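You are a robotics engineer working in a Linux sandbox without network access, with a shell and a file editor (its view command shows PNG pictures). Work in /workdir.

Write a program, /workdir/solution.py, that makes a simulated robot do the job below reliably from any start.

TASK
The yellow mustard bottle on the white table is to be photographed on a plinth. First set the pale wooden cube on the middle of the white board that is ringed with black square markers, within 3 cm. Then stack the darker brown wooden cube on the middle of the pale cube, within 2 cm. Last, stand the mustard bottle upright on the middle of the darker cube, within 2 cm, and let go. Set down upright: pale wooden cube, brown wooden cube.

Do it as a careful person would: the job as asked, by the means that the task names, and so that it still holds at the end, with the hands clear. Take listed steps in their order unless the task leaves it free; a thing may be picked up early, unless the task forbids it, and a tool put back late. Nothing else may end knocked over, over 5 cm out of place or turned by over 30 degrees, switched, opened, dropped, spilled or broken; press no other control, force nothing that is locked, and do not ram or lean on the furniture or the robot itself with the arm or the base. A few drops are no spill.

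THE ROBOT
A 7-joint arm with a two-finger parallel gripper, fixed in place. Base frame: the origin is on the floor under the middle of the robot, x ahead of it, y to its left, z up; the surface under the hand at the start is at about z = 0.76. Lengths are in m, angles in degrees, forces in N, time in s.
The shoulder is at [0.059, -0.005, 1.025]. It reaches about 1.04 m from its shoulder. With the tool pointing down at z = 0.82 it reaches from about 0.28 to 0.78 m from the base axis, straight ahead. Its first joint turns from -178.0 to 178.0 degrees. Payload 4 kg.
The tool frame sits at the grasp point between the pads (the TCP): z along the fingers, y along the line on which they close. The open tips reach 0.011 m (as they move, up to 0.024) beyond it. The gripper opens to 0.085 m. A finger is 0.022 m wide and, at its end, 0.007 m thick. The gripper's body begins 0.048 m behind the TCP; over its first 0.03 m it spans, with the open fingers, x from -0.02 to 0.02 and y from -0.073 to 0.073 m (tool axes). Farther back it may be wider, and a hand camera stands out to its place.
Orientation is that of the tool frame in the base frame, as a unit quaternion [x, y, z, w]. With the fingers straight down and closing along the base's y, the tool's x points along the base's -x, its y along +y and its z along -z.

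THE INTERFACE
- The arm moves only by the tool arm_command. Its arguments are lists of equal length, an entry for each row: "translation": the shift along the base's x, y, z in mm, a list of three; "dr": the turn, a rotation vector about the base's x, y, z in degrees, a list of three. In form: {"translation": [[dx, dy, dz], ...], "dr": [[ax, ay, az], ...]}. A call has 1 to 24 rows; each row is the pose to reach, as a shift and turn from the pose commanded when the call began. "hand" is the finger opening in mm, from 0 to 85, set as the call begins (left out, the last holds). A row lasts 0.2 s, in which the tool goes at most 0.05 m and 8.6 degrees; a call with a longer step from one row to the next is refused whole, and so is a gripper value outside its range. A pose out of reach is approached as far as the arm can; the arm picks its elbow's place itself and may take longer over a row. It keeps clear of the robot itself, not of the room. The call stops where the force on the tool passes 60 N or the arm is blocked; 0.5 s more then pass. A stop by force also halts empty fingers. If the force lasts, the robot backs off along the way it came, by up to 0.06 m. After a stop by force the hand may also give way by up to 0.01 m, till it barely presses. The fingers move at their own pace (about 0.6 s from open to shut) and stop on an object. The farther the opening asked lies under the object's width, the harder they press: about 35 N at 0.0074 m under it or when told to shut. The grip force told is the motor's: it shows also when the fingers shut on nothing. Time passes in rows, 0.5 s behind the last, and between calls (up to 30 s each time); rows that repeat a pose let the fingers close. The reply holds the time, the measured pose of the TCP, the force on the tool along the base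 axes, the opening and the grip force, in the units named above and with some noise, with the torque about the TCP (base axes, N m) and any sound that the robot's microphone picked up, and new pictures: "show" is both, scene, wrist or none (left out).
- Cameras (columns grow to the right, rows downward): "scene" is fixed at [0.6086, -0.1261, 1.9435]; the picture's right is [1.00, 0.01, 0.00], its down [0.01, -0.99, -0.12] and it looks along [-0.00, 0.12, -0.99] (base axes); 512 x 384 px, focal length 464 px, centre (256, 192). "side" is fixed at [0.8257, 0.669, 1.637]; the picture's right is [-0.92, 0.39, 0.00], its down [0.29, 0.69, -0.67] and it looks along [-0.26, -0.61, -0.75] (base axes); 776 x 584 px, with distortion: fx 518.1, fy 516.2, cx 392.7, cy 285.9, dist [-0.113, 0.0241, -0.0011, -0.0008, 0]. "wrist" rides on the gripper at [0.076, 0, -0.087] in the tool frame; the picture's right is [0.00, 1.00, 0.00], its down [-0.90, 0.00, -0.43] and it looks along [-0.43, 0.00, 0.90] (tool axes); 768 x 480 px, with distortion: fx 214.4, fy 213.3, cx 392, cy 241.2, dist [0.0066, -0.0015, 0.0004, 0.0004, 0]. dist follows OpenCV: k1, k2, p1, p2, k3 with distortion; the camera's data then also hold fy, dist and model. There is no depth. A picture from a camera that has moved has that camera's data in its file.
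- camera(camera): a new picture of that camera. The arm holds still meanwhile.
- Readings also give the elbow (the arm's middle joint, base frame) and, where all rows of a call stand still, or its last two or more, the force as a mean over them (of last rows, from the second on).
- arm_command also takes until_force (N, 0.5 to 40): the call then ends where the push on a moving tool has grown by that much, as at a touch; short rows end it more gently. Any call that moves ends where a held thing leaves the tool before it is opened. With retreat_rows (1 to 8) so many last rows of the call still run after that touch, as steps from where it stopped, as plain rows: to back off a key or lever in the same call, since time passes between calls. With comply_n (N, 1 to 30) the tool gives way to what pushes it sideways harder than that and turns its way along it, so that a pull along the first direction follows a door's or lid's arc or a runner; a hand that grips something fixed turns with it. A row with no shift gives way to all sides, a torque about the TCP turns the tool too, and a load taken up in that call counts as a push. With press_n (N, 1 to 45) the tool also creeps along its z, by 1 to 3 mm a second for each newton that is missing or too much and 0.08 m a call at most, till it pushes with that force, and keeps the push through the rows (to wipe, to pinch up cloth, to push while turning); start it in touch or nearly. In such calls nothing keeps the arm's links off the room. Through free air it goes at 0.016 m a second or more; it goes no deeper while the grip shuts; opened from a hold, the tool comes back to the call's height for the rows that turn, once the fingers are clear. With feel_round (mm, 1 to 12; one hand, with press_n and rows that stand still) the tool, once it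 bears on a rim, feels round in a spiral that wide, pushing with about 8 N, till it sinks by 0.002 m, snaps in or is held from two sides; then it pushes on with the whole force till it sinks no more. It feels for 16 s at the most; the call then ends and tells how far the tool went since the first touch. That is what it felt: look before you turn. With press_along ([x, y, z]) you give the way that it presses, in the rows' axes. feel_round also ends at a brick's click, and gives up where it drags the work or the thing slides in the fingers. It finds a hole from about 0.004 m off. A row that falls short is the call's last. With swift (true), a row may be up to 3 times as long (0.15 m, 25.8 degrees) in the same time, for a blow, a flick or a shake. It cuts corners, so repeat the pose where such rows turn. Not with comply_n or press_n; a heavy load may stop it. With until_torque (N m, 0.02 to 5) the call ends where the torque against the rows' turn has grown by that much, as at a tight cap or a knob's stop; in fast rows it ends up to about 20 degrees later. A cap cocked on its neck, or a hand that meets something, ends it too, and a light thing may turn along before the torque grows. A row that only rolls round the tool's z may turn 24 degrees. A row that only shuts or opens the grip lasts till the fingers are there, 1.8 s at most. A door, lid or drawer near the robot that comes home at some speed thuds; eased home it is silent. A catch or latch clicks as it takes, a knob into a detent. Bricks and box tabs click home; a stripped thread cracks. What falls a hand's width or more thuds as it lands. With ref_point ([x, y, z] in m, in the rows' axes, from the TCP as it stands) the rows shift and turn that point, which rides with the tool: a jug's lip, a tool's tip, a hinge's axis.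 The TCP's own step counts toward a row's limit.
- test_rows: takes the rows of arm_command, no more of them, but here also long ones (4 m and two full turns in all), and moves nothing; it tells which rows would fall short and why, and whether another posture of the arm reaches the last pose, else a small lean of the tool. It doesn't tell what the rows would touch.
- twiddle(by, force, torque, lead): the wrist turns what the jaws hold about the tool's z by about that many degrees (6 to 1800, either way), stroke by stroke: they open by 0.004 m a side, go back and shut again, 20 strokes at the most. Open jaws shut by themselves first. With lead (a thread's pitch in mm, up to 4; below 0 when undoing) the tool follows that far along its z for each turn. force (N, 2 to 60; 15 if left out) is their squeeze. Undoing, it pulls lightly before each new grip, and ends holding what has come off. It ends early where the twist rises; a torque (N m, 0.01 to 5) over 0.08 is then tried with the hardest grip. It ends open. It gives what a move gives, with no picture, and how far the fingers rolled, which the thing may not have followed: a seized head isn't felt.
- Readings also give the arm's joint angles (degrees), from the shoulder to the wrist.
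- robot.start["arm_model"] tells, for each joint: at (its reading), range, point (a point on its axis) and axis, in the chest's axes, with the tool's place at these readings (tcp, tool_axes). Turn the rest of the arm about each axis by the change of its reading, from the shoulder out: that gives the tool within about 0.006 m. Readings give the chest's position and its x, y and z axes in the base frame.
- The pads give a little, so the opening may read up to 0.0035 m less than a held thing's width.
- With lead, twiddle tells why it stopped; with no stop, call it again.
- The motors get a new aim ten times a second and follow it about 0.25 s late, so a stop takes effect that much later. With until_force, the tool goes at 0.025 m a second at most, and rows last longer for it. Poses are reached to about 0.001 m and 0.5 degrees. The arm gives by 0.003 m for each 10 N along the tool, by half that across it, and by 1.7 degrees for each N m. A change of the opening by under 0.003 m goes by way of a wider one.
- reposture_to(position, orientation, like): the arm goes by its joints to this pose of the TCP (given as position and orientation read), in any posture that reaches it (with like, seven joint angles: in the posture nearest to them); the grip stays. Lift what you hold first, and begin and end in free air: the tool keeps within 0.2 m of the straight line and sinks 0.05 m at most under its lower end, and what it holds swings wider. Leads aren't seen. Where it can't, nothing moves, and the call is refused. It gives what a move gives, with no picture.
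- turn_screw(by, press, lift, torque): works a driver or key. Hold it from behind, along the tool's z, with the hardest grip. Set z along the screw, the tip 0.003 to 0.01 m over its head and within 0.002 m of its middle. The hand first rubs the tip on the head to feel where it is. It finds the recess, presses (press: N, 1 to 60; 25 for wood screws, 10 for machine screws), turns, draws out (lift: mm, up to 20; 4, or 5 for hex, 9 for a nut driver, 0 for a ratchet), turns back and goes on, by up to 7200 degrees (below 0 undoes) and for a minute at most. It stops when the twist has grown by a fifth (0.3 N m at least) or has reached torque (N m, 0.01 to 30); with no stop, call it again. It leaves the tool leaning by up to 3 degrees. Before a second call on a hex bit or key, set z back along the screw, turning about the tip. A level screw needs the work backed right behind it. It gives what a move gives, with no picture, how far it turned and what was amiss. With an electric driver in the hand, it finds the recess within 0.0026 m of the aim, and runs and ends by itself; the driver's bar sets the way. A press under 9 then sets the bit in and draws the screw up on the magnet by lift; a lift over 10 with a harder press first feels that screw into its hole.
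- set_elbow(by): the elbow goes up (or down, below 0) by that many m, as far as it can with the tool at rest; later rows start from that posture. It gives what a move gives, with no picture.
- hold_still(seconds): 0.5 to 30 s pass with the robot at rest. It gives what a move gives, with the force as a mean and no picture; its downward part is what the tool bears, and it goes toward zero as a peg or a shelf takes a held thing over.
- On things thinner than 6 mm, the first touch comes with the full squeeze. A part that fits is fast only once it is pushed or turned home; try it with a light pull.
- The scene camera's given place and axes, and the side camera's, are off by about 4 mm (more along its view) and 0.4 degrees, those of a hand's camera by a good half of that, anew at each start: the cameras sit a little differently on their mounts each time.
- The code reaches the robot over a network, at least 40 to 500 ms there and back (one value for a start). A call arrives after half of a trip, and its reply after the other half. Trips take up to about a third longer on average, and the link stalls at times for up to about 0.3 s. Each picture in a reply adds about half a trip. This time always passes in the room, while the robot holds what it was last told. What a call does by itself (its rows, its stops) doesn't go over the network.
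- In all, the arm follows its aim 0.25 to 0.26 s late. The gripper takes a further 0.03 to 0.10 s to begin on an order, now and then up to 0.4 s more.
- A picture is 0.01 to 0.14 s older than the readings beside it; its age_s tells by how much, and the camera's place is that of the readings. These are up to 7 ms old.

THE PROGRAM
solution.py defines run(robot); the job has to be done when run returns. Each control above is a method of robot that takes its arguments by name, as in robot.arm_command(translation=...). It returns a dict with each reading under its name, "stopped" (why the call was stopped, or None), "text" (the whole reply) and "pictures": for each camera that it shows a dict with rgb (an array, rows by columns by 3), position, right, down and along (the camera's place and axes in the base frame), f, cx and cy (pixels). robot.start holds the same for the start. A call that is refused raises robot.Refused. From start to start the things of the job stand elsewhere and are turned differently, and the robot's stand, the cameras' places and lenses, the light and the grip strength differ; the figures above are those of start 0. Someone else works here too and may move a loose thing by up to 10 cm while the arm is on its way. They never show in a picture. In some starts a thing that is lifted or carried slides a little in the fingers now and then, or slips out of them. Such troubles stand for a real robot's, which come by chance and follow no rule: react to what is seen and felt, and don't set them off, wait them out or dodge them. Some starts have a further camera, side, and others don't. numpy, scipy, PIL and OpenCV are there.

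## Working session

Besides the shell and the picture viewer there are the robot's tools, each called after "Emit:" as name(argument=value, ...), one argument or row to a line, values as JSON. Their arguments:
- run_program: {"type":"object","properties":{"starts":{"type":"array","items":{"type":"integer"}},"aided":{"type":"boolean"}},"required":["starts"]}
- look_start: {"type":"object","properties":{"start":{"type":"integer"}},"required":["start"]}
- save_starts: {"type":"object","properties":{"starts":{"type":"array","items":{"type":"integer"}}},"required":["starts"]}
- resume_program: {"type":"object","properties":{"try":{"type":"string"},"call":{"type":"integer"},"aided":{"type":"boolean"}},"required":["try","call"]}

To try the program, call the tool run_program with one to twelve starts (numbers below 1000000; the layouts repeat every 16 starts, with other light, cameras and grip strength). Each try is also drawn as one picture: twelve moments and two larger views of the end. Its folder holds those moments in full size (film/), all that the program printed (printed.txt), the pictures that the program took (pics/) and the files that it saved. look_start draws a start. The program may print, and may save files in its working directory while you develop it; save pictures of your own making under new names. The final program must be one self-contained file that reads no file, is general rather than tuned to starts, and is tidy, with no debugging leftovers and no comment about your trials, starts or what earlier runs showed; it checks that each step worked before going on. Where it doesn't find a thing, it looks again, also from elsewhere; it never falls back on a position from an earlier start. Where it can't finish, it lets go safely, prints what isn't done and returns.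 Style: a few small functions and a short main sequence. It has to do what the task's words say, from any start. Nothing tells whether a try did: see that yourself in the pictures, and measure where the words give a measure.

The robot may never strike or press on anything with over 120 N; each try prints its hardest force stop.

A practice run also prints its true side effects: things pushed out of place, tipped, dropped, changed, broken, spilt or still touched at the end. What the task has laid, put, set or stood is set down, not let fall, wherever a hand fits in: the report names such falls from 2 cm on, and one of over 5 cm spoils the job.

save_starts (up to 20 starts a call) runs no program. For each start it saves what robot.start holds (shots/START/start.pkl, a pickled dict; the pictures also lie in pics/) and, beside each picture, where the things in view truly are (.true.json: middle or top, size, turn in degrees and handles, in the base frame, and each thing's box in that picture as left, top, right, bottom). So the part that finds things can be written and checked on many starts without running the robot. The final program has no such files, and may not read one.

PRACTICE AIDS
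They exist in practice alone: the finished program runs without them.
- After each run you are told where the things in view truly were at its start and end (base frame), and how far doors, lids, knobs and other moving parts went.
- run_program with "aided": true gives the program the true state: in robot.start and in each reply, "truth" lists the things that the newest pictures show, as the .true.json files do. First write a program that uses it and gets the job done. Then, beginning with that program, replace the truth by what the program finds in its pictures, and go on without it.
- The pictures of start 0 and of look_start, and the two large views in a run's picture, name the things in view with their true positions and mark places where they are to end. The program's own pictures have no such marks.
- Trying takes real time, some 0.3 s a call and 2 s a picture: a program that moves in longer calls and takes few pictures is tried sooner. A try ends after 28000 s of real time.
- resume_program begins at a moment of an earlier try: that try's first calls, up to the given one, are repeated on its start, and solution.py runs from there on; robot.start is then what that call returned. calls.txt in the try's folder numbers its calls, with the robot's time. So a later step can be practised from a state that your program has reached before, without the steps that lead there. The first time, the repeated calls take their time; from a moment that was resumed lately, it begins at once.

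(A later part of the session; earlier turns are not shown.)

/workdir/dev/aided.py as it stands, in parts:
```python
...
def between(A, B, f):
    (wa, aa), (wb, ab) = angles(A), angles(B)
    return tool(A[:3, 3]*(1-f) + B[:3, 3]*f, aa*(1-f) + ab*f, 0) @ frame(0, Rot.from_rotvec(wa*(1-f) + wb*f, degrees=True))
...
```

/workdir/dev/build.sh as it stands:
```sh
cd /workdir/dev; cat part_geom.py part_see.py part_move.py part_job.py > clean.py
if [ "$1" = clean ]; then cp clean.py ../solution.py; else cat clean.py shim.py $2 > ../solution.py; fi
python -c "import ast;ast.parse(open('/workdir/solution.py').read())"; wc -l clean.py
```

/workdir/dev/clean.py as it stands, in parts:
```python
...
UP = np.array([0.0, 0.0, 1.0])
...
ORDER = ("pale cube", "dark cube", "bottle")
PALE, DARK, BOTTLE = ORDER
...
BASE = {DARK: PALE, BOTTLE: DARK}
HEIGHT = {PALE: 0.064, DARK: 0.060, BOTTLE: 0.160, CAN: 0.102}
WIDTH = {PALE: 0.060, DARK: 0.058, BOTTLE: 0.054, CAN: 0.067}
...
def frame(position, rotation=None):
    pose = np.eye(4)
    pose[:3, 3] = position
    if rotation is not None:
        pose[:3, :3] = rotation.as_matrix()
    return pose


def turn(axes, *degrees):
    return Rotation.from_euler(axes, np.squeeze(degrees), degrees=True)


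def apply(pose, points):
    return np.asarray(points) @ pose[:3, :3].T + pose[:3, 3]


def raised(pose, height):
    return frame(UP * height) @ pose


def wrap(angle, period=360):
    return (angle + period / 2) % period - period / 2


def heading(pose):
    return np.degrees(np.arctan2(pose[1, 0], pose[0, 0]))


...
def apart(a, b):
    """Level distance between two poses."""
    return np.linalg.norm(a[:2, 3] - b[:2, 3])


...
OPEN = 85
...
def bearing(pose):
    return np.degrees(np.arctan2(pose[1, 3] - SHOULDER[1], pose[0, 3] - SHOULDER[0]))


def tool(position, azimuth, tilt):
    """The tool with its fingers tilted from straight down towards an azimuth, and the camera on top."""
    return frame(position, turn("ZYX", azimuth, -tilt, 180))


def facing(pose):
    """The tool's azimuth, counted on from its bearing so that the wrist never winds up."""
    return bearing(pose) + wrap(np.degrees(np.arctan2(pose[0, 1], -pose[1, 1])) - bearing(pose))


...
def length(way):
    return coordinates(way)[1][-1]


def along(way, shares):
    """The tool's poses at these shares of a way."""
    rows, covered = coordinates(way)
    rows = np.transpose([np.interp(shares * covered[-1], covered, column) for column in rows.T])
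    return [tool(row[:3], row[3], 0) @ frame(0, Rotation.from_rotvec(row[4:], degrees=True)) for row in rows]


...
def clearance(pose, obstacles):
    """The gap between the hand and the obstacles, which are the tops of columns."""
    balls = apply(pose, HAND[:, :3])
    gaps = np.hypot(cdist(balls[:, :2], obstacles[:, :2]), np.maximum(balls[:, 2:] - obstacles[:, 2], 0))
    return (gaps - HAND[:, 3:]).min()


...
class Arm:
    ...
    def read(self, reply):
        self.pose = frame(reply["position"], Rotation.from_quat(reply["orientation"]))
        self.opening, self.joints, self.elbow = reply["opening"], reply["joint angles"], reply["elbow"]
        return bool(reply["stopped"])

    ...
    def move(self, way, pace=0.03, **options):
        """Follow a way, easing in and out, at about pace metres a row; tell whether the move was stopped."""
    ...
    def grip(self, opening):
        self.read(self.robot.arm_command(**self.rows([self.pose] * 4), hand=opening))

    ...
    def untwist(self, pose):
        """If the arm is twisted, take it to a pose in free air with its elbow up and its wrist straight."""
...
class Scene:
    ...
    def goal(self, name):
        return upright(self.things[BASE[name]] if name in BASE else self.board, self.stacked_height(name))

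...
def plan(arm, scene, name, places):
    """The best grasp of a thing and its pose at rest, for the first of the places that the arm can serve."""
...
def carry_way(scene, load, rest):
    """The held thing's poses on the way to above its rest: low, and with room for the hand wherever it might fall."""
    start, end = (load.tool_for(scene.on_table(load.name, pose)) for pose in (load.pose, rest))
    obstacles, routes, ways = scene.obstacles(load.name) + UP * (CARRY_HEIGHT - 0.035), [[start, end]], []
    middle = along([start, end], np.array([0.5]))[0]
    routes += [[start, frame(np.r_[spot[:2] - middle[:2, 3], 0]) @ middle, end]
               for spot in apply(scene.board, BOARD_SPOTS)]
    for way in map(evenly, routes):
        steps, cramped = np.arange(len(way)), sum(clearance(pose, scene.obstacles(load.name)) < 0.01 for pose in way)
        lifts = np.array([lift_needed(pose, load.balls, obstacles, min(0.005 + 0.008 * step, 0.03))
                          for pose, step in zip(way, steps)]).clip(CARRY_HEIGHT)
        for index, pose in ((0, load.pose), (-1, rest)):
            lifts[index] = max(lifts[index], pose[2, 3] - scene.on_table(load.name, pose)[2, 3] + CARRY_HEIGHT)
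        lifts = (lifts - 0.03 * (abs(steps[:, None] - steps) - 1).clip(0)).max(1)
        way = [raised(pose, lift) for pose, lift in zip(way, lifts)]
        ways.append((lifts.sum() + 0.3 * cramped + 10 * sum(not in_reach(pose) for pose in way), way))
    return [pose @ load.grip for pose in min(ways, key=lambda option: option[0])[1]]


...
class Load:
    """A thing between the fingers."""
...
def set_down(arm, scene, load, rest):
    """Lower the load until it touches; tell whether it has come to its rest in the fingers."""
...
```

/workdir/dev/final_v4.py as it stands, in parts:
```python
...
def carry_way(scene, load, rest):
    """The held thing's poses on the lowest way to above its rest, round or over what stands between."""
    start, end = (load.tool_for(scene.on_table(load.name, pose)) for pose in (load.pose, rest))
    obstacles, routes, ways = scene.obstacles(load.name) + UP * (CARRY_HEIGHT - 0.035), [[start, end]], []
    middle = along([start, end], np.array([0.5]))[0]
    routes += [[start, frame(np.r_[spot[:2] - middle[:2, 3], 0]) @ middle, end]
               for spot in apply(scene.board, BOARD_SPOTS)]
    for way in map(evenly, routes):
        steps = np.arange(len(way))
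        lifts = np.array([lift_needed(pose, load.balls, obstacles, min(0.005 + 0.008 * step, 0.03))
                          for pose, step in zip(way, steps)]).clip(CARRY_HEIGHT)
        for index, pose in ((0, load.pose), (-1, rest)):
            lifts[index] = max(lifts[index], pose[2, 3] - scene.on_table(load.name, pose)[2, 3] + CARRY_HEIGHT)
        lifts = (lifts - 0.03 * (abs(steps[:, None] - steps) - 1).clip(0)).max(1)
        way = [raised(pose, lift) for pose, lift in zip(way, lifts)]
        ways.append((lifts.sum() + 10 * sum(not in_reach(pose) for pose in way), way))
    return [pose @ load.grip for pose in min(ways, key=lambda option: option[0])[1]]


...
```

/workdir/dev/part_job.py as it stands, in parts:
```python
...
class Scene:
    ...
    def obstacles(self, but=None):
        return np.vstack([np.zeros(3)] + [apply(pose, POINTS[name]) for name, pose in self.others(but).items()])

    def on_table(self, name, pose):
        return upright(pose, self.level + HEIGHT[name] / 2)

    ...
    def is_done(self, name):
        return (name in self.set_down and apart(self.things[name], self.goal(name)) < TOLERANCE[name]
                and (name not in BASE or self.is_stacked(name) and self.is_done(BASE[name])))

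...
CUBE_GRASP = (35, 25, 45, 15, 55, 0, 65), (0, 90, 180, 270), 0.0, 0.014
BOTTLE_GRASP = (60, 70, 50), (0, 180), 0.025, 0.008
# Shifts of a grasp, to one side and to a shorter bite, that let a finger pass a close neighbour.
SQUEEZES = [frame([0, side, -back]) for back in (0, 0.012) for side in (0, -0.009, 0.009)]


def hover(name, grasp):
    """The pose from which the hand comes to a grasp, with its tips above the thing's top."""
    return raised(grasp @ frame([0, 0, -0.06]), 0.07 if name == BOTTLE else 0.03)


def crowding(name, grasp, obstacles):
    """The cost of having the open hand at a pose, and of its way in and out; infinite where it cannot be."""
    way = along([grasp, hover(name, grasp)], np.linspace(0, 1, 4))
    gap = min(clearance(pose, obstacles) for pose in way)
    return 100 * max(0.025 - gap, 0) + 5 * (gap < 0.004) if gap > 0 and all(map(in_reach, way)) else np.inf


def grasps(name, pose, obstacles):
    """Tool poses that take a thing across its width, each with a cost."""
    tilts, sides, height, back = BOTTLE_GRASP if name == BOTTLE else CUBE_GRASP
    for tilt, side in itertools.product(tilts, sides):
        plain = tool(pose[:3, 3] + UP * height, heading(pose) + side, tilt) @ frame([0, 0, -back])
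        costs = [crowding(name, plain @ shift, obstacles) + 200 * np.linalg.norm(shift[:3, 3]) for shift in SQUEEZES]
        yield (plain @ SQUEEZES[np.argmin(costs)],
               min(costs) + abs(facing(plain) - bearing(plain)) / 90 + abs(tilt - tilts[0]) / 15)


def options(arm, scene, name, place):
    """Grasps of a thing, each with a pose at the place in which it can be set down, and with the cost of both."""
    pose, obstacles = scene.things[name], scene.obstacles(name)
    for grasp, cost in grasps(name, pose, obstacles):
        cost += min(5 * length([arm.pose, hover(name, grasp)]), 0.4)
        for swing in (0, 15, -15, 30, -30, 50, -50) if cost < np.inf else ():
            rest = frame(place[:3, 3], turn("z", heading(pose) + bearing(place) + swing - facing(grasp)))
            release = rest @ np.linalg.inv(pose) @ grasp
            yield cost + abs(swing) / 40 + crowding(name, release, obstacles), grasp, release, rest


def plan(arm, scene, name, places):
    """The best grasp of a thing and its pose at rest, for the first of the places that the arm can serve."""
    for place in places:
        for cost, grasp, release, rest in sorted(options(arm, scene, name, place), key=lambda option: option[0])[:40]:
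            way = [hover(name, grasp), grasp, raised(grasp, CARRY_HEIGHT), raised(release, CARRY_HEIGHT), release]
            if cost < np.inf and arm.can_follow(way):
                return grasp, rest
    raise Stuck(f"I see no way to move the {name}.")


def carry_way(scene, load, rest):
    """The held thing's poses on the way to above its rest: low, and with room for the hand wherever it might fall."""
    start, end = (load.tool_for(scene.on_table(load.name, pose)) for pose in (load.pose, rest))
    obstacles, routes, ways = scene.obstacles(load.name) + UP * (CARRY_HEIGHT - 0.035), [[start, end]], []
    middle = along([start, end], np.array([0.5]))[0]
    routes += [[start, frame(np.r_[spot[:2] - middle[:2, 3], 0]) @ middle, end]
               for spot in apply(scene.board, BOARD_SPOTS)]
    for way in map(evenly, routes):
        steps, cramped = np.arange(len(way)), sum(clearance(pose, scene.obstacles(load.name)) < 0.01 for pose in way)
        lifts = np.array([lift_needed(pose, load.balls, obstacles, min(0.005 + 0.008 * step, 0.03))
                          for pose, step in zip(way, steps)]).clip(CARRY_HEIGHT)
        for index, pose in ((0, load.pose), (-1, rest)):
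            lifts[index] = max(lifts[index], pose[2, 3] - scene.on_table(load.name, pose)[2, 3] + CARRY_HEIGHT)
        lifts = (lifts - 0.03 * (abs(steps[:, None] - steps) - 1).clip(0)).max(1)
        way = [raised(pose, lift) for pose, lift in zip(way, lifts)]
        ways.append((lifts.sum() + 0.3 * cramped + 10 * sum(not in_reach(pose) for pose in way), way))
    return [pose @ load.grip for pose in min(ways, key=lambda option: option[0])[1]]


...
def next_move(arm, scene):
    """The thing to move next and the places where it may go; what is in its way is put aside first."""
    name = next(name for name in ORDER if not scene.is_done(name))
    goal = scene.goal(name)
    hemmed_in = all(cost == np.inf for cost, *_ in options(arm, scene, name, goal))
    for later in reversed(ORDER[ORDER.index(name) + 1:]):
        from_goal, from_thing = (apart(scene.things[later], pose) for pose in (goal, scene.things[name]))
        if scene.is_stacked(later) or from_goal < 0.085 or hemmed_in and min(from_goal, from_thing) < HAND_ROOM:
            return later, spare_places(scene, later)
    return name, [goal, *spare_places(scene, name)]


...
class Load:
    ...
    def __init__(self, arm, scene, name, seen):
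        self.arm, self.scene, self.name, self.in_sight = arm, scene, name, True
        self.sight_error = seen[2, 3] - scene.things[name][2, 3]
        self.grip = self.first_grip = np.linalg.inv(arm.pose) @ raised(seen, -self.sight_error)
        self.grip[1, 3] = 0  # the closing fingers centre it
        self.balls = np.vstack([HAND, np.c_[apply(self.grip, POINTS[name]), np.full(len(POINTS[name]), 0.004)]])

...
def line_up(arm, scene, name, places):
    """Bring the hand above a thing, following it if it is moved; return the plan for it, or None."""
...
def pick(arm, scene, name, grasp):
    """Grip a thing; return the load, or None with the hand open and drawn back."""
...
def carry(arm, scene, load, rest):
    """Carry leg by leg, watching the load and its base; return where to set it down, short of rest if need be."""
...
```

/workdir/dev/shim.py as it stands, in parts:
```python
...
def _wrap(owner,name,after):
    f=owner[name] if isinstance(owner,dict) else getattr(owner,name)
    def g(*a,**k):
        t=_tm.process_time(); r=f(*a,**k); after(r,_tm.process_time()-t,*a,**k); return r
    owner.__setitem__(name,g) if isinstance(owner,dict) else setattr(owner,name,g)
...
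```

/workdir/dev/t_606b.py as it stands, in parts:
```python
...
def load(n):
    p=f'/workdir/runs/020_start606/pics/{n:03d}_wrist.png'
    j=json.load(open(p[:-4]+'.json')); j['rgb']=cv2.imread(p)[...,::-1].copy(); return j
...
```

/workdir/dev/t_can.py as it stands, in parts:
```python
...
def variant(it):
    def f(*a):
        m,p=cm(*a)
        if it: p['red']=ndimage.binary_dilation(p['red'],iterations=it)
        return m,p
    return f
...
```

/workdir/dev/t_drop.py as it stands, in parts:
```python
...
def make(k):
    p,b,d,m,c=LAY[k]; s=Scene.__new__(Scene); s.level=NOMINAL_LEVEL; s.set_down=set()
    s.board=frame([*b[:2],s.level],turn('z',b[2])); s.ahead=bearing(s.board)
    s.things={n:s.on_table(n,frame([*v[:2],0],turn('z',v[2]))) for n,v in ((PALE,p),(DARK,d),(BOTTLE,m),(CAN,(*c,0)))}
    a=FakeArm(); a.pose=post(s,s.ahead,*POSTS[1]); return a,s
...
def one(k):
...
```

```bash
cd /workdir && cat > dev/t_routes.py <<'E'
import sys
src=open('/workdir/dev/t_drop.py').read().split("def one(k)")[0]; exec(src)
np.set_printoptions(linewidth=200)
R=[]
for k in range(16):
    a,s=make(k); out=[]
    for n in ORDER:
        home=a.pose; grasp,rest=plan(a,s,n,[s.goal(n)]); a.pose=grasp
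        way=carry_way(s,Load(a,s,n,s.things[n]),rest); a.pose=home
        h=np.array([p[2,3]-HEIGHT[n]/2-s.level for p in way])
        out.append((len(way),(h>0.07).sum(),round(h.max()*100))); s.things[n]=rest; s.set_down.add(n)
    R.append(out)
R=np.array(R)
for i,n in enumerate(ORDER): print(' ',n[:6],'steps',R[:,i,0].sum(),'high',R[:,i,1].sum(),R[:,i,1],'top',R[:,i,2] if i==0 else R[:,i,2].max())
E
for w in 0 0.05 0.1 0.3; do sed "s/0.3 \* cramped/$w * cramped/" dev/clean.py > dev/w_$w.py; done
(for w in 0 0.1; do echo "w=$w"; python3 dev/t_routes.py dev/w_$w.py; done > dev/o1.txt) & (for w in 0.05 0.3; do echo "w=$w"; python3 dev/t_routes.py dev/w_$w.py; done > dev/o2.txt); wait; cat dev/o1.txt dev/o2.txt; time timeout 420 python3 dev/t_drop.py dev/w_0.py
```

```text
w=0
  pale c steps 578 high 53 [ 0  0 11 10  0 16  0  0  0  0  0  0  0  0 16  0] top [ 6  6 15 11  6 11  6  6  6  6  6  6  6  6 11  6]
  dark c steps 503 high 153 [ 9 10  9  9  9  9  9 10  9 11  9  9 10  9 12 10] top 13
  bottle steps 279 high 173 [11 10 11 10 11 11 11 10 11 11 10 11 11 10 12 12] top 18
w=0.1
  pale c steps 587 high 43 [ 0  0 11  0  0 16  0  0  0  0  0  0  0  0 16  0] top [ 6  6 15  6  6 18  6  6  6  6  6  6  6  6 11  6]
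  dark c steps 511 high 155 [ 9  9  9  9  9  9 10 10  9 12 10  9 10  9 12 10] top 13
  bottle steps 279 high 174 [11 10 11 10 11 11 11 10 11 11 10 11 12 10 12 12] top 18
w=0.05
  pale c steps 587 high 43 [ 0  0 11  0  0 16  0  0  0  0  0  0  0  0 16  0] top [ 6  6 15  6  6 18  6  6  6  6  6  6  6  6 11  6]
  dark c steps 505 high 155 [ 9 10  9  9  9  9 10 10  9 11 10  9 10  9 12 10] top 13
  bottle steps 279 high 173 [11 10 11 10 11 11 11 10 11 11 10 11 11 10 12 12] top 18
w=0.3
  pale c steps 589 high 44 [ 0  0 11  0  0 16  0  0  0  0  0  0  0  0 17  0] top [ 6  6 15  6  6 18  6  6  6  6  6  6  6  6 11  6]
  dark c steps 531 high 155 [ 9  9  9  9  9  9  9 12 10 12  9  9  9  9 12 10] top 13
  bottle steps 374 high 214 [16 17 16 11 13 16 12 11 15 11 11 14 12 15 12 12] top 18
726 fetchable: True
Still running in the background as job /tmp/bash_jobs.1000/4e4c8a96d464 (pid 8979).
```

```bash
cd /workdir && python3 - <<'E'
p='dev/part_job.py'; s=open(p).read()
s=s.replace('''    """The held thing's poses on the way to above its rest: low, and with room for the hand wherever it might fall."""''','''    """The held thing's poses on the lowest way to above its rest, round or over what stands between."""''')
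s=s.replace('''        steps, cramped = np.arange(len(way)), sum(clearance(pose, scene.obstacles(load.name)) < 0.01 for pose in way)
''','''        steps = np.arange(len(way))
''')
s=s.replace("ways.append((lifts.sum() + 0.3 * cramped + 10 *","ways.append((lifts.sum() + 10 *")
open(p,'w').write(s)
E
cat > dev/x_paleset.py <<'E'
_wrap(Scene,'__init__',lambda r,t,s,p:s.set_down.add(PALE))
E
sh dev/build.sh dev x_paleset.py; diff dev/final_v4.py dev/clean.py | grep -c '^[<>]'
```

```text
874 clean.py
27
```

Emit:
resume_program(
  try="026_start726",
  call=102,
  aided=true,
)

```text
start 726: the program ran to its end; ended at 313 s after 80 calls; force stops 0; side effects: none; picture: runs/027_start726/film.png
truly, at the start (base frame, m): pale wooden cube middle [0.429, 0.048, 0.792], turned 32.0 degrees; marker board top [0.834, -0.111, 0.763], turned -2.0 degrees; dark wooden cube middle [0.497, -0.467, 0.79], turned -141.0 degrees; mustard bottle middle [0.612, 0.277, 0.84], turned 0.0 degrees
truly, at the end (base frame, m): pale wooden cube middle [0.836, -0.111, 0.795], turned 82.0 degrees; marker board top [0.834, -0.111, 0.763], turned -2.0 degrees; dark wooden cube middle [0.838, -0.11, 0.857], turned -98.0 degrees; mustard bottle middle [0.839, -0.111, 0.967], turned -12.0 degrees; nozzle cap middle [0.839, -0.111, 1.056], turned -12.0 degrees; soup can middle [0.47, 0.2, 0.811], turned 0.0 degrees
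truly, parts that move: scale power button slides from 0 (shut) to 2 (open) mm: -0 at the start, -0 to -0 on the way, -0 at the end
The bottle stands on the two cubes in the middle of the board.
```

```bash
cd /workdir && grep "PLAN dark\|APPROACH dark\|PICK dark\|held dark\|stop:" runs/027_start726/dev.txt | cut -c1-135 | head -9
cat > dev/x_tight.py <<'E'

# harness: first put the thing down tight beside the pale cube
_tr=transfer; _did=set()
def transfer(arm,scene,name,places):
    if name==PALE or name in _did or not scene.is_done(BASE[name]): return _tr(arm,scene,name,places)
    arm.untwist(arm.pose)
    grasp,rest=line_up(arm,scene,name,places) or (None,None)
    load=None if grasp is None else pick(arm,scene,name,grasp)
    if load is None: return
    rng=np.random.default_rng(int(abs(scene.board[0,3])*1e6))
    P=scene.things[PALE]; az=heading(P)+90*round(wrap(bearing(P)-heading(P))/90)
    side=np.sign(wrap(bearing(load.pose)-bearing(P))); gap=rng.uniform(.017,.024)
    spot=P[:3,3]+turn('z',az).apply([rng.uniform(-.035,-.01),side*(.03+WIDTH[name]/2+gap),0])
    rest=scene.on_table(name,frame(spot,turn('z',heading(load.pose)+az-facing(arm.pose))))
    r=carry(arm,scene,load,rest)
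    ok=set_down(arm,scene,load,r)
    if ok and apart(r,rest)<.01: _did.add(name); print('HARNESS put',name,'gap',round(gap,3))
    scene.things[name]=scene.on_table(name,load.pose)
    arm.grip(WIDTH[name]*1000+9); arm.move([hover(name,arm.pose)],pace=.01); arm.grip(OPEN)
E
sh dev/build.sh dev x_tight.py
```

```text
[7 182s] PLAN dark cube grasp [ 0.767 -0.195  0.803  2.345 35.   ] rel 18 rest [ 0.838 -0.11   0.855] 1.0s
[14 192s] PLAN dark cube grasp [ 0.765 -0.194  0.803  2.839 35.   ] rel 18 rest [ 0.838 -0.11   0.855] 1.0s
[21 206s] APPROACH dark cube True [0.97 0.97 0.98]
[22 209s] PICK dark cube True score 0.98/3 0.0584 [-27.8, 54.6, -11.9, 79.8, -20.9, 15.2, 45.4] 0.0003
[24 212s]  held dark cube err [ 0.  0. -1.] yaw -0 tilt 0/0 score 0.56/3 slide -0 open 0.0584 foot 0.078 0.7s
[26 215s]  held dark cube err [ 0. -0. -2.] yaw -0 tilt 0/0 score 0.87/3 slide 0 open 0.0584 foot 0.119 0.7s
[28 222s]    stop: stopped in row 10: the force on the tool changed by as much as was ask [0.7, 0.0, -0.2] 0.0584
[29 222s]  held dark cube err [-0.  0. -1.] yaw -0 tilt 0/0 score 1.32/3 slide -0 open 0.0584 foot 0.064 0.8s
[71 298s]    stop: stopped in row 9: the force on the tool changed by as much as was aske [0.5, 0.1, -2.1] 0.0545
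874 clean.py
```

Emit:
run_program(
  starts=[802,806,809,811,813,815],
  aided=true,
)

```text
start 802: the program ran to its end; ended at 736 s after 367 calls; force stops 0; side effects: none; picture: runs/028_start802/film.png
truly, at the start (base frame, m): pale wooden cube middle [0.372, 0.274, 0.792], turned -64.0 degrees; marker board top [0.845, -0.011, 0.763], turned -2.0 degrees; dark wooden cube middle [0.535, -0.179, 0.79], turned 84.0 degrees; mustard bottle middle [0.782, 0.147, 0.843], turned 0.0 degrees; soup can middle [0.48, 0.3, 0.811], turned 0.0 degrees; nozzle cap middle [0.782, 0.147, 0.932], turned 0.0 degrees
truly, at the end (base frame, m): pale wooden cube middle [0.847, -0.013, 0.795], turned -91.0 degrees; marker board top [0.845, -0.011, 0.763], turned -2.0 degrees; dark wooden cube middle [0.847, -0.013, 0.857], turned 89.0 degrees; mustard bottle middle [0.854, -0.013, 0.967], turned 0.0 degrees; nozzle cap middle [0.854, -0.013, 1.056], turned 0.0 degrees; soup can middle [0.48, 0.3, 0.811], turned 0.0 degrees
The pale cube slipped out of the fingers.
The pale cube slipped out of the fingers.
The pale cube slipped out of the fingers.
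The pale cube slipped out of the fingers.
The pale cube slipped out of the fingers.
HARNESS put dark cube gap 0.019
HARNESS put bottle gap 0.021
The bottle slipped out of the fingers.
The bottle stands on the two cubes in the middle of the board.

start 806: the program ran to its end; ended at 668 s after 382 calls; force stops 0; side effects: none; picture: runs/028_start806/film.png
truly, at the start (base frame, m): pale wooden cube middle [0.429, 0.048, 0.792], turned 32.0 degrees; marker board top [0.834, -0.111, 0.763], turned -2.0 degrees; dark wooden cube middle [0.497, -0.467, 0.79], turned -141.0 degrees; mustard bottle middle [0.612, 0.277, 0.84], turned 0.0 degrees
truly, at the end (base frame, m): pale wooden cube middle [0.834, -0.11, 0.795], turned 82.0 degrees; marker board top [0.834, -0.111, 0.763], turned -2.0 degrees; dark wooden cube middle [0.835, -0.11, 0.857], turned -98.0 degrees; mustard bottle middle [0.833, -0.11, 0.967], turned -8.0 degrees; nozzle cap middle [0.833, -0.11, 1.056], turned -8.0 degrees; soup can middle [0.47, 0.2, 0.811], turned 0.0 degrees
truly, parts that move: scale power button slides from 0 (shut) to 2 (open) mm: -0 at the start, -0 to -0 on the way, -0 at the end
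HARNESS put dark cube gap 0.024
The dark cube slipped out of the fingers.
HARNESS put bottle gap 0.023
The bottle stands on the two cubes in the middle of the board.

start 809: the program ran to its end; ended at 398 s after 217 calls; force stops 0; side effects: none; picture: runs/028_start809/film.png
truly, at the start (base frame, m): pale wooden cube middle [0.246, 0.395, 0.792], turned -88.0 degrees; marker board top [0.554, 0.584, 0.763], turned 43.0 degrees; dark wooden cube middle [0.297, 0.222, 0.79], turned -175.0 degrees; mustard bottle middle [0.483, 0.728, 0.843], turned 45.0 degrees; soup can middle [0.076, 0.547, 0.811], turned 45.0 degrees
truly, at the end (base frame, m): pale wooden cube middle [0.557, 0.584, 0.795], turned -131.0 degrees; marker board top [0.554, 0.584, 0.763], turned 43.0 degrees; dark wooden cube middle [0.556, 0.583, 0.857], turned -41.0 degrees; mustard bottle middle [0.56, 0.583, 0.967], turned 51.0 degrees; nozzle cap middle [0.56, 0.583, 1.056], turned 51.0 degrees
The pale cube was not where I reached for it.
HARNESS put dark cube gap 0.021
HARNESS put bottle gap 0.023
The bottle stands on the two cubes in the middle of the board.

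start 811: the program ran to its end; ended at 427 s after 237 calls; force stops 0; side effects: none; picture: runs/028_start811/film.png
truly, at the start (base frame, m): pale wooden cube middle [0.043, 0.569, 0.792], turned -160.0 degrees; marker board top [0.41, 0.728, 0.763], turned 43.0 degrees; dark wooden cube middle [0.47, 0.254, 0.79], turned -153.0 degrees; mustard bottle middle [0.269, 0.725, 0.843], turned 45.0 degrees; nozzle cap middle [0.269, 0.725, 0.932], turned 45.0 degrees
truly, at the end (base frame, m): pale wooden cube middle [0.413, 0.729, 0.795], turned 154.0 degrees; dark wooden cube middle [0.413, 0.73, 0.857], turned -115.0 degrees; mustard bottle middle [0.417, 0.735, 0.967], turned 67.0 degrees; nozzle cap middle [0.417, 0.735, 1.056], turned 67.0 degrees
The pale cube was not where I reached for it.
HARNESS put dark cube gap 0.02
HARNESS put bottle gap 0.02
The bottle stands on the two cubes in the middle of the board.

start 813: the program ran to its end; ended at 289 s after 179 calls; force stops 0; side effects: none; picture: runs/028_start813/film.png
truly, at the start (base frame, m): pale wooden cube middle [0.311, 0.537, 0.792], turned 58.0 degrees; marker board top [0.675, 0.588, 0.763], turned 43.0 degrees; dark wooden cube middle [0.506, 0.194, 0.79], turned -133.0 degrees; mustard bottle middle [0.416, 0.732, 0.843], turned 45.0 degrees; soup can middle [0.197, 0.55, 0.811], turned 45.0 degrees
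truly, at the end (base frame, m): pale wooden cube middle [0.671, 0.593, 0.795], turned -45.0 degrees; marker board top [0.675, 0.588, 0.763], turned 43.0 degrees; dark wooden cube middle [0.705, 0.529, 0.793], turned -145.0 degrees; mustard bottle middle [0.416, 0.732, 0.843], turned 45.0 degrees; soup can middle [0.197, 0.55, 0.811], turned 45.0 degrees
The pale cube slipped out of the fingers.
HARNESS put dark cube gap 0.021
The dark cube slipped out of the fingers.
I see no way to move the dark cube.
Not in place: dark cube, bottle

start 815: the program ran to its end; ended at 333 s after 193 calls; force stops 0; side effects: none; picture: runs/028_start815/film.png
truly, at the start (base frame, m): pale wooden cube middle [0.366, 0.261, 0.792], turned -145.0 degrees; marker board top [0.518, 0.62, 0.763], turned 43.0 degrees; dark wooden cube middle [0.505, 0.16, 0.79], turned 180.0 degrees; mustard bottle middle [0.318, 0.561, 0.843], turned 45.0 degrees; nozzle cap middle [0.318, 0.561, 0.932], turned 45.0 degrees
truly, at the end (base frame, m): pale wooden cube middle [0.523, 0.621, 0.795], turned 143.0 degrees; marker board top [0.518, 0.62, 0.763], turned 43.0 degrees; dark wooden cube middle [0.526, 0.623, 0.857], turned -129.0 degrees; mustard bottle middle [0.524, 0.619, 0.967], turned 53.0 degrees; nozzle cap middle [0.524, 0.619, 1.056], turned 53.0 degrees
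HARNESS put dark cube gap 0.019
HARNESS put bottle gap 0.02
The bottle stands on the two cubes in the middle of the board.
```

```bash
cd /workdir && cp dev/final_v4.py solution.py; grep "PLAN\|APPROACH\|held\|stop:\|WAY" runs/028_start813/dev.txt | tail -8 | cut -c1-150; echo; grep "PLAN\|APPROACH\|held\|stop:" runs/028_start806/dev.txt | grep -B4 -A2 "left the tool" | cut -c1-130 | tail -7; echo; grep "PLAN\|APPROACH\|held\|stop:" runs/028_start802/dev.txt | grep -B3 -A2 "left the tool" | cut -c1-130 | tail -6; echo; grep -h "APPROACH.*False\|OFF\|Error" runs/028_*/dev.txt | cut -c1-100
```

```text
[138 229s]    stop: stopped in row 10: the force on the tool changed by as much as was ask [-0.2, 0.2, -0.6] 0.0578
[139 229s]  held dark cube err [-1. -1.  1.] yaw -0 tilt 0/0 score 0.57/3 slide 0 open 0.0578 foot 0.003 0.7s
[152 249s] PLAN dark cube grasp [ 0.71   0.498  0.803 42.305 35.   ] rel 5 rest [0.677 0.589 0.855] 0.5s
[159 257s] PLAN dark cube grasp [ 0.709  0.499  0.803 43.757 35.   ] rel 6 rest [0.677 0.589 0.855] 0.5s
[166 269s] APPROACH dark cube True [0.83 0.83 0.68]
[167 272s] WAY 8 [9, 11, 12, 12, 12, 12, 12, 12] 0.2s
[169 274s]  held dark cube err [ 0. -0. -2.] yaw -1 tilt 0/0 score 0.58/3 slide 3 open 0.058 foot 0.083 0.6s
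[170 276s]    stop: stopped in row 7: the held thing left the tool; the commanded pose is  [-1.3, 1.0, -0.1] 0.0001

[218 374s] PLAN dark cube grasp [  0.78   -0.199   0.803 -13.032  35.   ] rel 2 rest [ 0.832 -0.108  0.855] 0.9s
[225 386s] PLAN dark cube grasp [ 0.782 -0.19   0.803 -7.413 35.   ] rel 7 rest [ 0.832 -0.108  0.855] 0.8s
[229 390s] PLAN dark cube grasp [ 0.782 -0.19   0.803 -7.202 35.   ] rel 8 rest [ 0.832 -0.108  0.855] 0.8s
[236 403s] APPROACH dark cube True [0.97 0.97 0.97]
[238 409s]    stop: stopped in row 6: the held thing left the tool; the commanded pose is  [-0.1, 0.0, -0.5] 0.0
[248 423s] PLAN dark cube grasp [  0.751  -0.155   0.803 -16.369  35.   ] rel -4 rest [ 0.831 -0.108  0.855] 0.9s
[255 434s] PLAN dark cube grasp [  0.752  -0.155   0.803 -15.764  35.   ] rel -3 rest [ 0.831 -0.108  0.855] 1.0s

[314 634s] PLAN bottle grasp [ 0.825  0.072  0.87  -0.556 60.   ] rel -6 rest [ 0.851 -0.018  0.965] 0.2s
[320 643s] PLAN bottle grasp [ 0.811  0.071  0.876 -0.992 60.   ] rel -6 rest [ 0.851 -0.018  0.965] 0.1s
[327 659s] APPROACH bottle True [0.86 0.83 0.69]
[329 665s]    stop: stopped in row 9: the held thing left the tool; the commanded pose is  [-0.1, 0.4, 1.2] 0.0001
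[338 678s] PLAN bottle grasp [ 0.819  0.073  0.87  -3.08  60.   ] rel -9 rest [ 0.851 -0.017  0.965] 0.2s
[344 686s] PLAN bottle grasp [ 0.815  0.072  0.87  -2.738 60.   ] rel -8 rest [ 0.851 -0.017  0.965] 0.2s

[17 33s] APPROACH pale cube False [0.]
```

```bash
cd /workdir && python3 - <<'E'
p='dev/part_job.py'; s=open(p).read()
s=s.replace('''# Shifts of a grasp, to one side and to a shorter bite, that let a finger pass a close neighbour.
SQUEEZES = [frame([0, side, -back]) for back in (0, 0.012) for side in (0, -0.009, 0.009)]
''','''# Ways to grasp beside a close neighbour, each with its cost: off centre, with a shorter bite, or askew.
VARIANTS = [(0, 0, 0, 0), (0.009, 0, 0, 2), (-0.009, 0, 0, 2), (0.009, 0.012, 0, 3), (-0.009, 0.012, 0, 3),
            (0, 0, 10, 5), (0, 0, -10, 5), (0, 0, 20, 8), (0, 0, -20, 8)]
''')
old=s[s.index("def grasps(name, pose, obstacles):"):s.index("def plan(")]
new='''def grasps(name, pose, obstacles):
    """Tool poses that take a thing across its width, each in its best variant and with a cost."""
    tilts, sides, height, back = BOTTLE_GRASP if name == BOTTLE else CUBE_GRASP
    for tilt, side in itertools.product(tilts, sides):
        variants = [(tool(pose[:3, 3] + UP * height, heading(pose) + side + skew, tilt)
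                     @ frame([0, aside, -back - short]), cost) for aside, short, skew, cost in VARIANTS]
        grasp, cost = min(((grasp, cost + crowding(name, grasp, obstacles)) for grasp, cost in variants),
                          key=lambda variant: variant[1])
        yield grasp, cost + abs(facing(grasp) - bearing(grasp)) / 90 + abs(tilt - tilts[0]) / 15


def gripped(pose, grasp):
    """A thing's pose in the tool frame once the closing fingers have centred it and turned it square."""
    grip = np.linalg.inv(grasp) @ pose @ frame(0, turn("z", wrap(facing(grasp) - heading(pose), 90)))
    grip[1, 3] = 0
    return grip


def options(arm, scene, name, place):
    """Grasps of a thing, each with a pose at the place in which it can be set down, and with the cost of both."""
    pose, obstacles = scene.things[name], scene.obstacles(name)
    for grasp, cost in grasps(name, pose, obstacles):
        grip = gripped(pose, grasp)
        cost += min(5 * length([arm.pose, hover(name, grasp)]), 0.4)
        for swing in (0, 15, -15, 30, -30, 50, -50) if cost < np.inf else ():
            rest = frame(place[:3, 3], turn("z", heading(grasp @ grip) + bearing(place) + swing - facing(grasp)))
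            release = rest @ np.linalg.inv(grip)
            yield cost + abs(swing) / 40 + crowding(name, release, obstacles), grasp, release, rest


'''
s=s.replace(old,new)
s=s.replace('''        self.grip = self.first_grip = np.linalg.inv(arm.pose) @ raised(seen, -self.sight_error)
        self.grip[1, 3] = 0  # the closing fingers centre it
''','''        self.grip = self.first_grip = gripped(raised(seen, -self.sight_error), arm.pose)
''')
open(p,'w').write(s)
E
sh dev/build.sh dev x_paleset.py; awk 'length>120' dev/clean.py; tail -1 runs/028_start813/calls.txt; time python3 dev/t_near.py dev/clean.py
```

```text
883 clean.py
179 289.2 s camera
dark ['0mm+: 0.92', '10mm+: 0.89', '20mm+: 1.00', '30mm+: 1.00', '40mm+: 1.00'] all 0.96 cpu 1.6
bottle ['0mm+: 0.61', '10mm+: 0.72', '20mm+: 0.95', '30mm+: 1.00', '40mm+: 1.00'] all 0.87 cpu 0.4
real	3m51.086s
user	7m24.159s
sys	0m0.269s
```

Emit:
resume_program(
  try="028_start813",
  call=179,
  aided=true,
)

```text
start 813: the program ran to its end; ended at 421 s after 83 calls; force stops 0; side effects: none; picture: runs/029_start813/film.png
truly, at the start (base frame, m): pale wooden cube middle [0.311, 0.537, 0.792], turned 58.0 degrees; marker board top [0.675, 0.588, 0.763], turned 43.0 degrees; dark wooden cube middle [0.506, 0.194, 0.79], turned -133.0 degrees; mustard bottle middle [0.416, 0.732, 0.843], turned 45.0 degrees; soup can middle [0.197, 0.55, 0.811], turned 45.0 degrees
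truly, at the end (base frame, m): pale wooden cube middle [0.674, 0.588, 0.795], turned -47.0 degrees; marker board top [0.675, 0.588, 0.763], turned 43.0 degrees; dark wooden cube middle [0.673, 0.589, 0.857], turned -136.0 degrees; mustard bottle middle [0.671, 0.59, 0.967], turned 44.0 degrees; nozzle cap middle [0.671, 0.59, 1.056], turned 44.0 degrees; soup can middle [0.197, 0.55, 0.811], turned 45.0 degrees
The bottle stands on the two cubes in the middle of the board.
```

```bash
cd /workdir && cp dev/final_v4.py solution.py; grep "PLAN\|APPROACH\|PICK\|held\|stop:\|short\|OFF\|SET" runs/029_start813/dev.txt | cut -c1-140 | head -14
```

```text
[7 297s] PLAN dark cube grasp [ 0.688  0.486  0.803 44.814 35.   ] rel 7 rest [0.676 0.59  0.855] 0.8s
[14 306s] PLAN dark cube grasp [ 0.687  0.485  0.803 43.794 35.   ] rel 6 rest [0.676 0.59  0.855] 1.1s
[21 318s] APPROACH dark cube True [0.98 0.98 0.94]
[22 321s] PICK dark cube True score 0.98/3 0.058 [34.0, 59.3, -3.9, 66.8, -5.4, 19.0, 13.9] 0.0025
[24 323s]  held dark cube err [-0. -1. -1.] yaw -0 tilt 0/0 score 0.54/3 slide -0 open 0.058 foot 0.092 0.6s
[26 326s]  held dark cube err [-1. -0. -1.] yaw -0 tilt 0/0 score 0.85/3 slide -0 open 0.058 foot 0.119 1.0s
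[28 333s]    stop: stopped in row 10: the force on the tool changed by as much as was ask [-0.1, 0.8, 0.7] 0.058
[29 333s]  held dark cube err [-0. -0. -1.] yaw -0 tilt 0/0 score 1.27/3 slide -0 open 0.058 foot 0.064 1.0s
[29 333s] SET dark cube True [0.673 0.589 0.855] [44.6, 61.1, 2.3, 48.9, -3.2, 34.8, 2.1]
[39 348s] PLAN bottle grasp [ 0.411  0.732  0.87  43.602 60.   ] rel -21 rest [0.675 0.59  0.965] 0.2s
[48 362s] PLAN bottle grasp [ 0.41   0.727  0.87  44.502 60.   ] rel -20 rest [0.675 0.59  0.965] 0.2s
[55 375s] APPROACH bottle True [0.67 0.69 0.69]
[56 378s] PICK bottle True score 0.69/3 0.0547 [74.8, 56.3, 2.2, 81.4, 117.9, 27.3, -137.9] 0.0036
[59 381s]  held bottle err [-2. -2. -1.] yaw -0 tilt 0/0 score 0.53/3 slide 0 open 0.0547 foot 0.055 0.8s
```

```bash
cd /workdir && python3 - <<'E'
s=open('dev/x_tight.py').read()
s=s.replace("if name==PALE or name in _did or","VARIANTS[:]=[v for v in _V if abs(v[2])==20] if name==DARK and name in _did else _V\n    if name!=DARK or name in _did or").replace("_tr=transfer;","_V=list(VARIANTS); _tr=transfer;").replace("rng.uniform(.017,.024)","rng.uniform(.014,.017)").replace("rng.uniform(-.035,-.01)","rng.uniform(-.015,.0)").replace("*1000+9","*1000+7")
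open('dev/x_skew.py','w').write(s)
E
sh dev/build.sh dev x_skew.py
```

```text
883 clean.py
```

Emit:
run_program(
  starts=[818,822,825,829],
  aided=true,
)

```text
start 818: the program ran to its end; ended at 247 s after 135 calls; force stops 0; side effects: none; picture: runs/030_start818/film.png
truly, at the start (base frame, m): pale wooden cube middle [0.372, 0.274, 0.792], turned -64.0 degrees; marker board top [0.845, -0.011, 0.763], turned -2.0 degrees; dark wooden cube middle [0.535, -0.179, 0.79], turned 84.0 degrees; mustard bottle middle [0.782, 0.147, 0.843], turned 0.0 degrees; soup can middle [0.48, 0.3, 0.811], turned 0.0 degrees; nozzle cap middle [0.782, 0.147, 0.932], turned 0.0 degrees
truly, at the end (base frame, m): pale wooden cube middle [0.846, -0.008, 0.795], turned -93.0 degrees; marker board top [0.845, -0.011, 0.763], turned -2.0 degrees; dark wooden cube middle [0.849, -0.087, 0.793], turned 90.0 degrees; mustard bottle middle [0.782, 0.147, 0.843], turned 0.0 degrees; marker board middle [0.845, -0.011, 0.761], turned -2.0 degrees; nozzle cap middle [0.782, 0.147, 0.932], turned 0.0 degrees
The pale cube slipped out of the fingers.
HARNESS put dark cube gap 0.015
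I see no way to move the dark cube.
Not in place: dark cube, bottle

start 822: the program ran to its end; ended at 205 s after 123 calls; force stops 0; side effects: none; picture: runs/030_start822/film.png
truly, at the start (base frame, m): pale wooden cube middle [0.429, 0.048, 0.792], turned 32.0 degrees; marker board top [0.834, -0.111, 0.763], turned -2.0 degrees; dark wooden cube middle [0.497, -0.467, 0.79], turned -141.0 degrees; mustard bottle middle [0.612, 0.277, 0.84], turned 0.0 degrees; nozzle cap middle [0.612, 0.277, 0.929], turned 0.0 degrees; soup can middle [0.47, 0.2, 0.811], turned 0.0 degrees
truly, at the end (base frame, m): pale wooden cube middle [0.834, -0.109, 0.795], turned 80.0 degrees; marker board top [0.834, -0.111, 0.763], turned -2.0 degrees; dark wooden cube middle [0.812, -0.185, 0.793], turned -97.0 degrees; mustard bottle middle [0.612, 0.277, 0.84], turned 0.0 degrees; nozzle cap middle [0.612, 0.277, 0.929], turned 0.0 degrees; soup can middle [0.47, 0.2, 0.811], turned 0.0 degrees
truly, parts that move: scale power button slides from 0 (shut) to 2 (open) mm: -0 at the start, -0 to -0 on the way, -0 at the end; kitchen scale tare button slides from 0 (shut) to 2 (open) mm: -0 at the start, -0 to -0 on the way, -0 at the end
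HARNESS put dark cube gap 0.016
I see no way to move the dark cube.
Not in place: dark cube, bottle

start 825: the program ran to its end; ended at 201 s after 112 calls; force stops 0; side effects: none; picture: runs/030_start825/film.png
truly, at the start (base frame, m): pale wooden cube middle [0.246, 0.395, 0.792], turned -88.0 degrees; marker board top [0.554, 0.584, 0.763], turned 43.0 degrees; dark wooden cube middle [0.297, 0.222, 0.79], turned -175.0 degrees; mustard bottle middle [0.483, 0.728, 0.843], turned 45.0 degrees
truly, at the end (base frame, m): pale wooden cube middle [0.555, 0.588, 0.795], turned -132.0 degrees; marker board top [0.554, 0.584, 0.763], turned 43.0 degrees; dark wooden cube middle [0.618, 0.542, 0.793], turned -39.0 degrees; mustard bottle middle [0.483, 0.728, 0.843], turned 45.0 degrees; marker board middle [0.554, 0.584, 0.761], turned 43.0 degrees; nozzle cap middle [0.483, 0.728, 0.932], turned 45.0 degrees
HARNESS put dark cube gap 0.015
I see no way to move the dark cube.
Not in place: dark cube, bottle

start 829: the program ran to its end; ended at 158 s after 88 calls; force stops 0; side effects: none; picture: runs/030_start829/film.png
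truly, at the start (base frame, m): pale wooden cube middle [0.311, 0.537, 0.792], turned 58.0 degrees; marker board top [0.675, 0.588, 0.763], turned 43.0 degrees; dark wooden cube middle [0.506, 0.194, 0.79], turned -133.0 degrees; mustard bottle middle [0.416, 0.732, 0.843], turned 45.0 degrees; soup can middle [0.197, 0.55, 0.811], turned 45.0 degrees
truly, at the end (base frame, m): pale wooden cube middle [0.672, 0.595, 0.795], turned -48.0 degrees; marker board top [0.675, 0.588, 0.763], turned 43.0 degrees; dark wooden cube middle [0.718, 0.532, 0.793], turned -137.0 degrees; mustard bottle middle [0.416, 0.732, 0.843], turned 45.0 degrees; soup can middle [0.197, 0.55, 0.811], turned 45.0 degrees
HARNESS put dark cube gap 0.016
I see no way to move the dark cube.
Not in place: dark cube, bottle
```

```bash
cd /workdir && python3 - <<'E'
p='dev/part_job.py'; s=open(p).read()
a=s.index("# Ways to grasp beside"); b=s.index("def hover(")
s=s[:a]+'''# Shifts of a grasp, to one side and to a shorter bite, that let a finger pass a close neighbour.
SQUEEZES = [frame([0, side, -back]) for back in (0, 0.012) for side in (0, -0.01, 0.01)]
BRUSH = 12  # the cost of a finger that may brush a neighbour aside


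'''+s[b:]
a=s.index("def crowding("); b=s.index("def plan(")
s=s[:a]+'''def crowding(name, grasp, obstacles):
    """The cost of having the open hand at a pose, and of its way in and out; infinite where it cannot be."""
    way = along([grasp, hover(name, grasp)], np.linspace(0, 1, 4))
    gap = min(clearance(pose, obstacles) for pose in way)
    if gap < -0.007 or not all(map(in_reach, way)):
        return np.inf
    return 100 * max(0.025 - gap, 0) + (BRUSH - 1000 * (gap - 0.004) if gap < 0.004 else 0)


def grasps(name, pose, obstacles):
    """Tool poses that take a thing across its width, each with a cost."""
    tilts, sides, height, back = BOTTLE_GRASP if name == BOTTLE else CUBE_GRASP
    for tilt, side in itertools.product(tilts, sides):
        plain = tool(pose[:3, 3] + UP * height, heading(pose) + side, tilt) @ frame([0, 0, -back])
        costs = [crowding(name, plain @ shift, obstacles) + 200 * np.linalg.norm(shift[:3, 3]) for shift in SQUEEZES]
        yield (plain @ SQUEEZES[np.argmin(costs)],
               min(costs) + abs(facing(plain) - bearing(plain)) / 90 + abs(tilt - tilts[0]) / 15)


def options(arm, scene, name, place):
    """Grasps of a thing, each with a pose at the place in which it can be set down, and with the cost of both."""
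    pose, obstacles = scene.things[name], scene.obstacles(name)
    for grasp, cost in grasps(name, pose, obstacles):
        cost += min(5 * length([arm.pose, hover(name, grasp)]), 0.4)
        for swing in (0, 15, -15, 30, -30, 50, -50) if cost < np.inf else ():
            rest = frame(place[:3, 3], turn("z", heading(pose) + bearing(place) + swing - facing(grasp)))
            release = rest @ np.linalg.inv(pose) @ grasp
            yield cost + abs(swing) / 40 + crowding(name, release, obstacles), grasp, release, rest


'''+s[b:]
s=s.replace('''        self.grip = self.first_grip = gripped(raised(seen, -self.sight_error), arm.pose)
''','''        self.grip = self.first_grip = np.linalg.inv(arm.pose) @ raised(seen, -self.sight_error)
        self.grip[1, 3] = 0  # the closing fingers centre it
''')
s=s.replace("hemmed_in = all(cost == np.inf for cost","hemmed_in = all(cost > BRUSH for cost")
open(p,'w').write(s)
s=open('dev/x_tight.py').read().replace("rng.uniform(.017,.024)","rng.uniform(.011,.015)").replace("rng.uniform(-.035,-.01)","rng.uniform(-.015,.0)").replace("*1000+9","*1000+6")
open('dev/x_tight2.py','w').write(s)
E
sh dev/build.sh dev x_tight2.py; awk 'length>120' dev/clean.py; time python3 dev/t_near.py dev/clean.py
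```

```text
877 clean.py
dark ['0mm+: 1.00', '10mm+: 1.00', '20mm+: 1.00', '30mm+: 1.00', '40mm+: 1.00'] all 1.00 cpu 1.0
bottle ['0mm+: 1.00', '10mm+: 1.00', '20mm+: 1.00', '30mm+: 1.00', '40mm+: 1.00'] all 1.00 cpu 0.2
real	2m16.583s
user	4m24.076s
sys	0m0.199s
```

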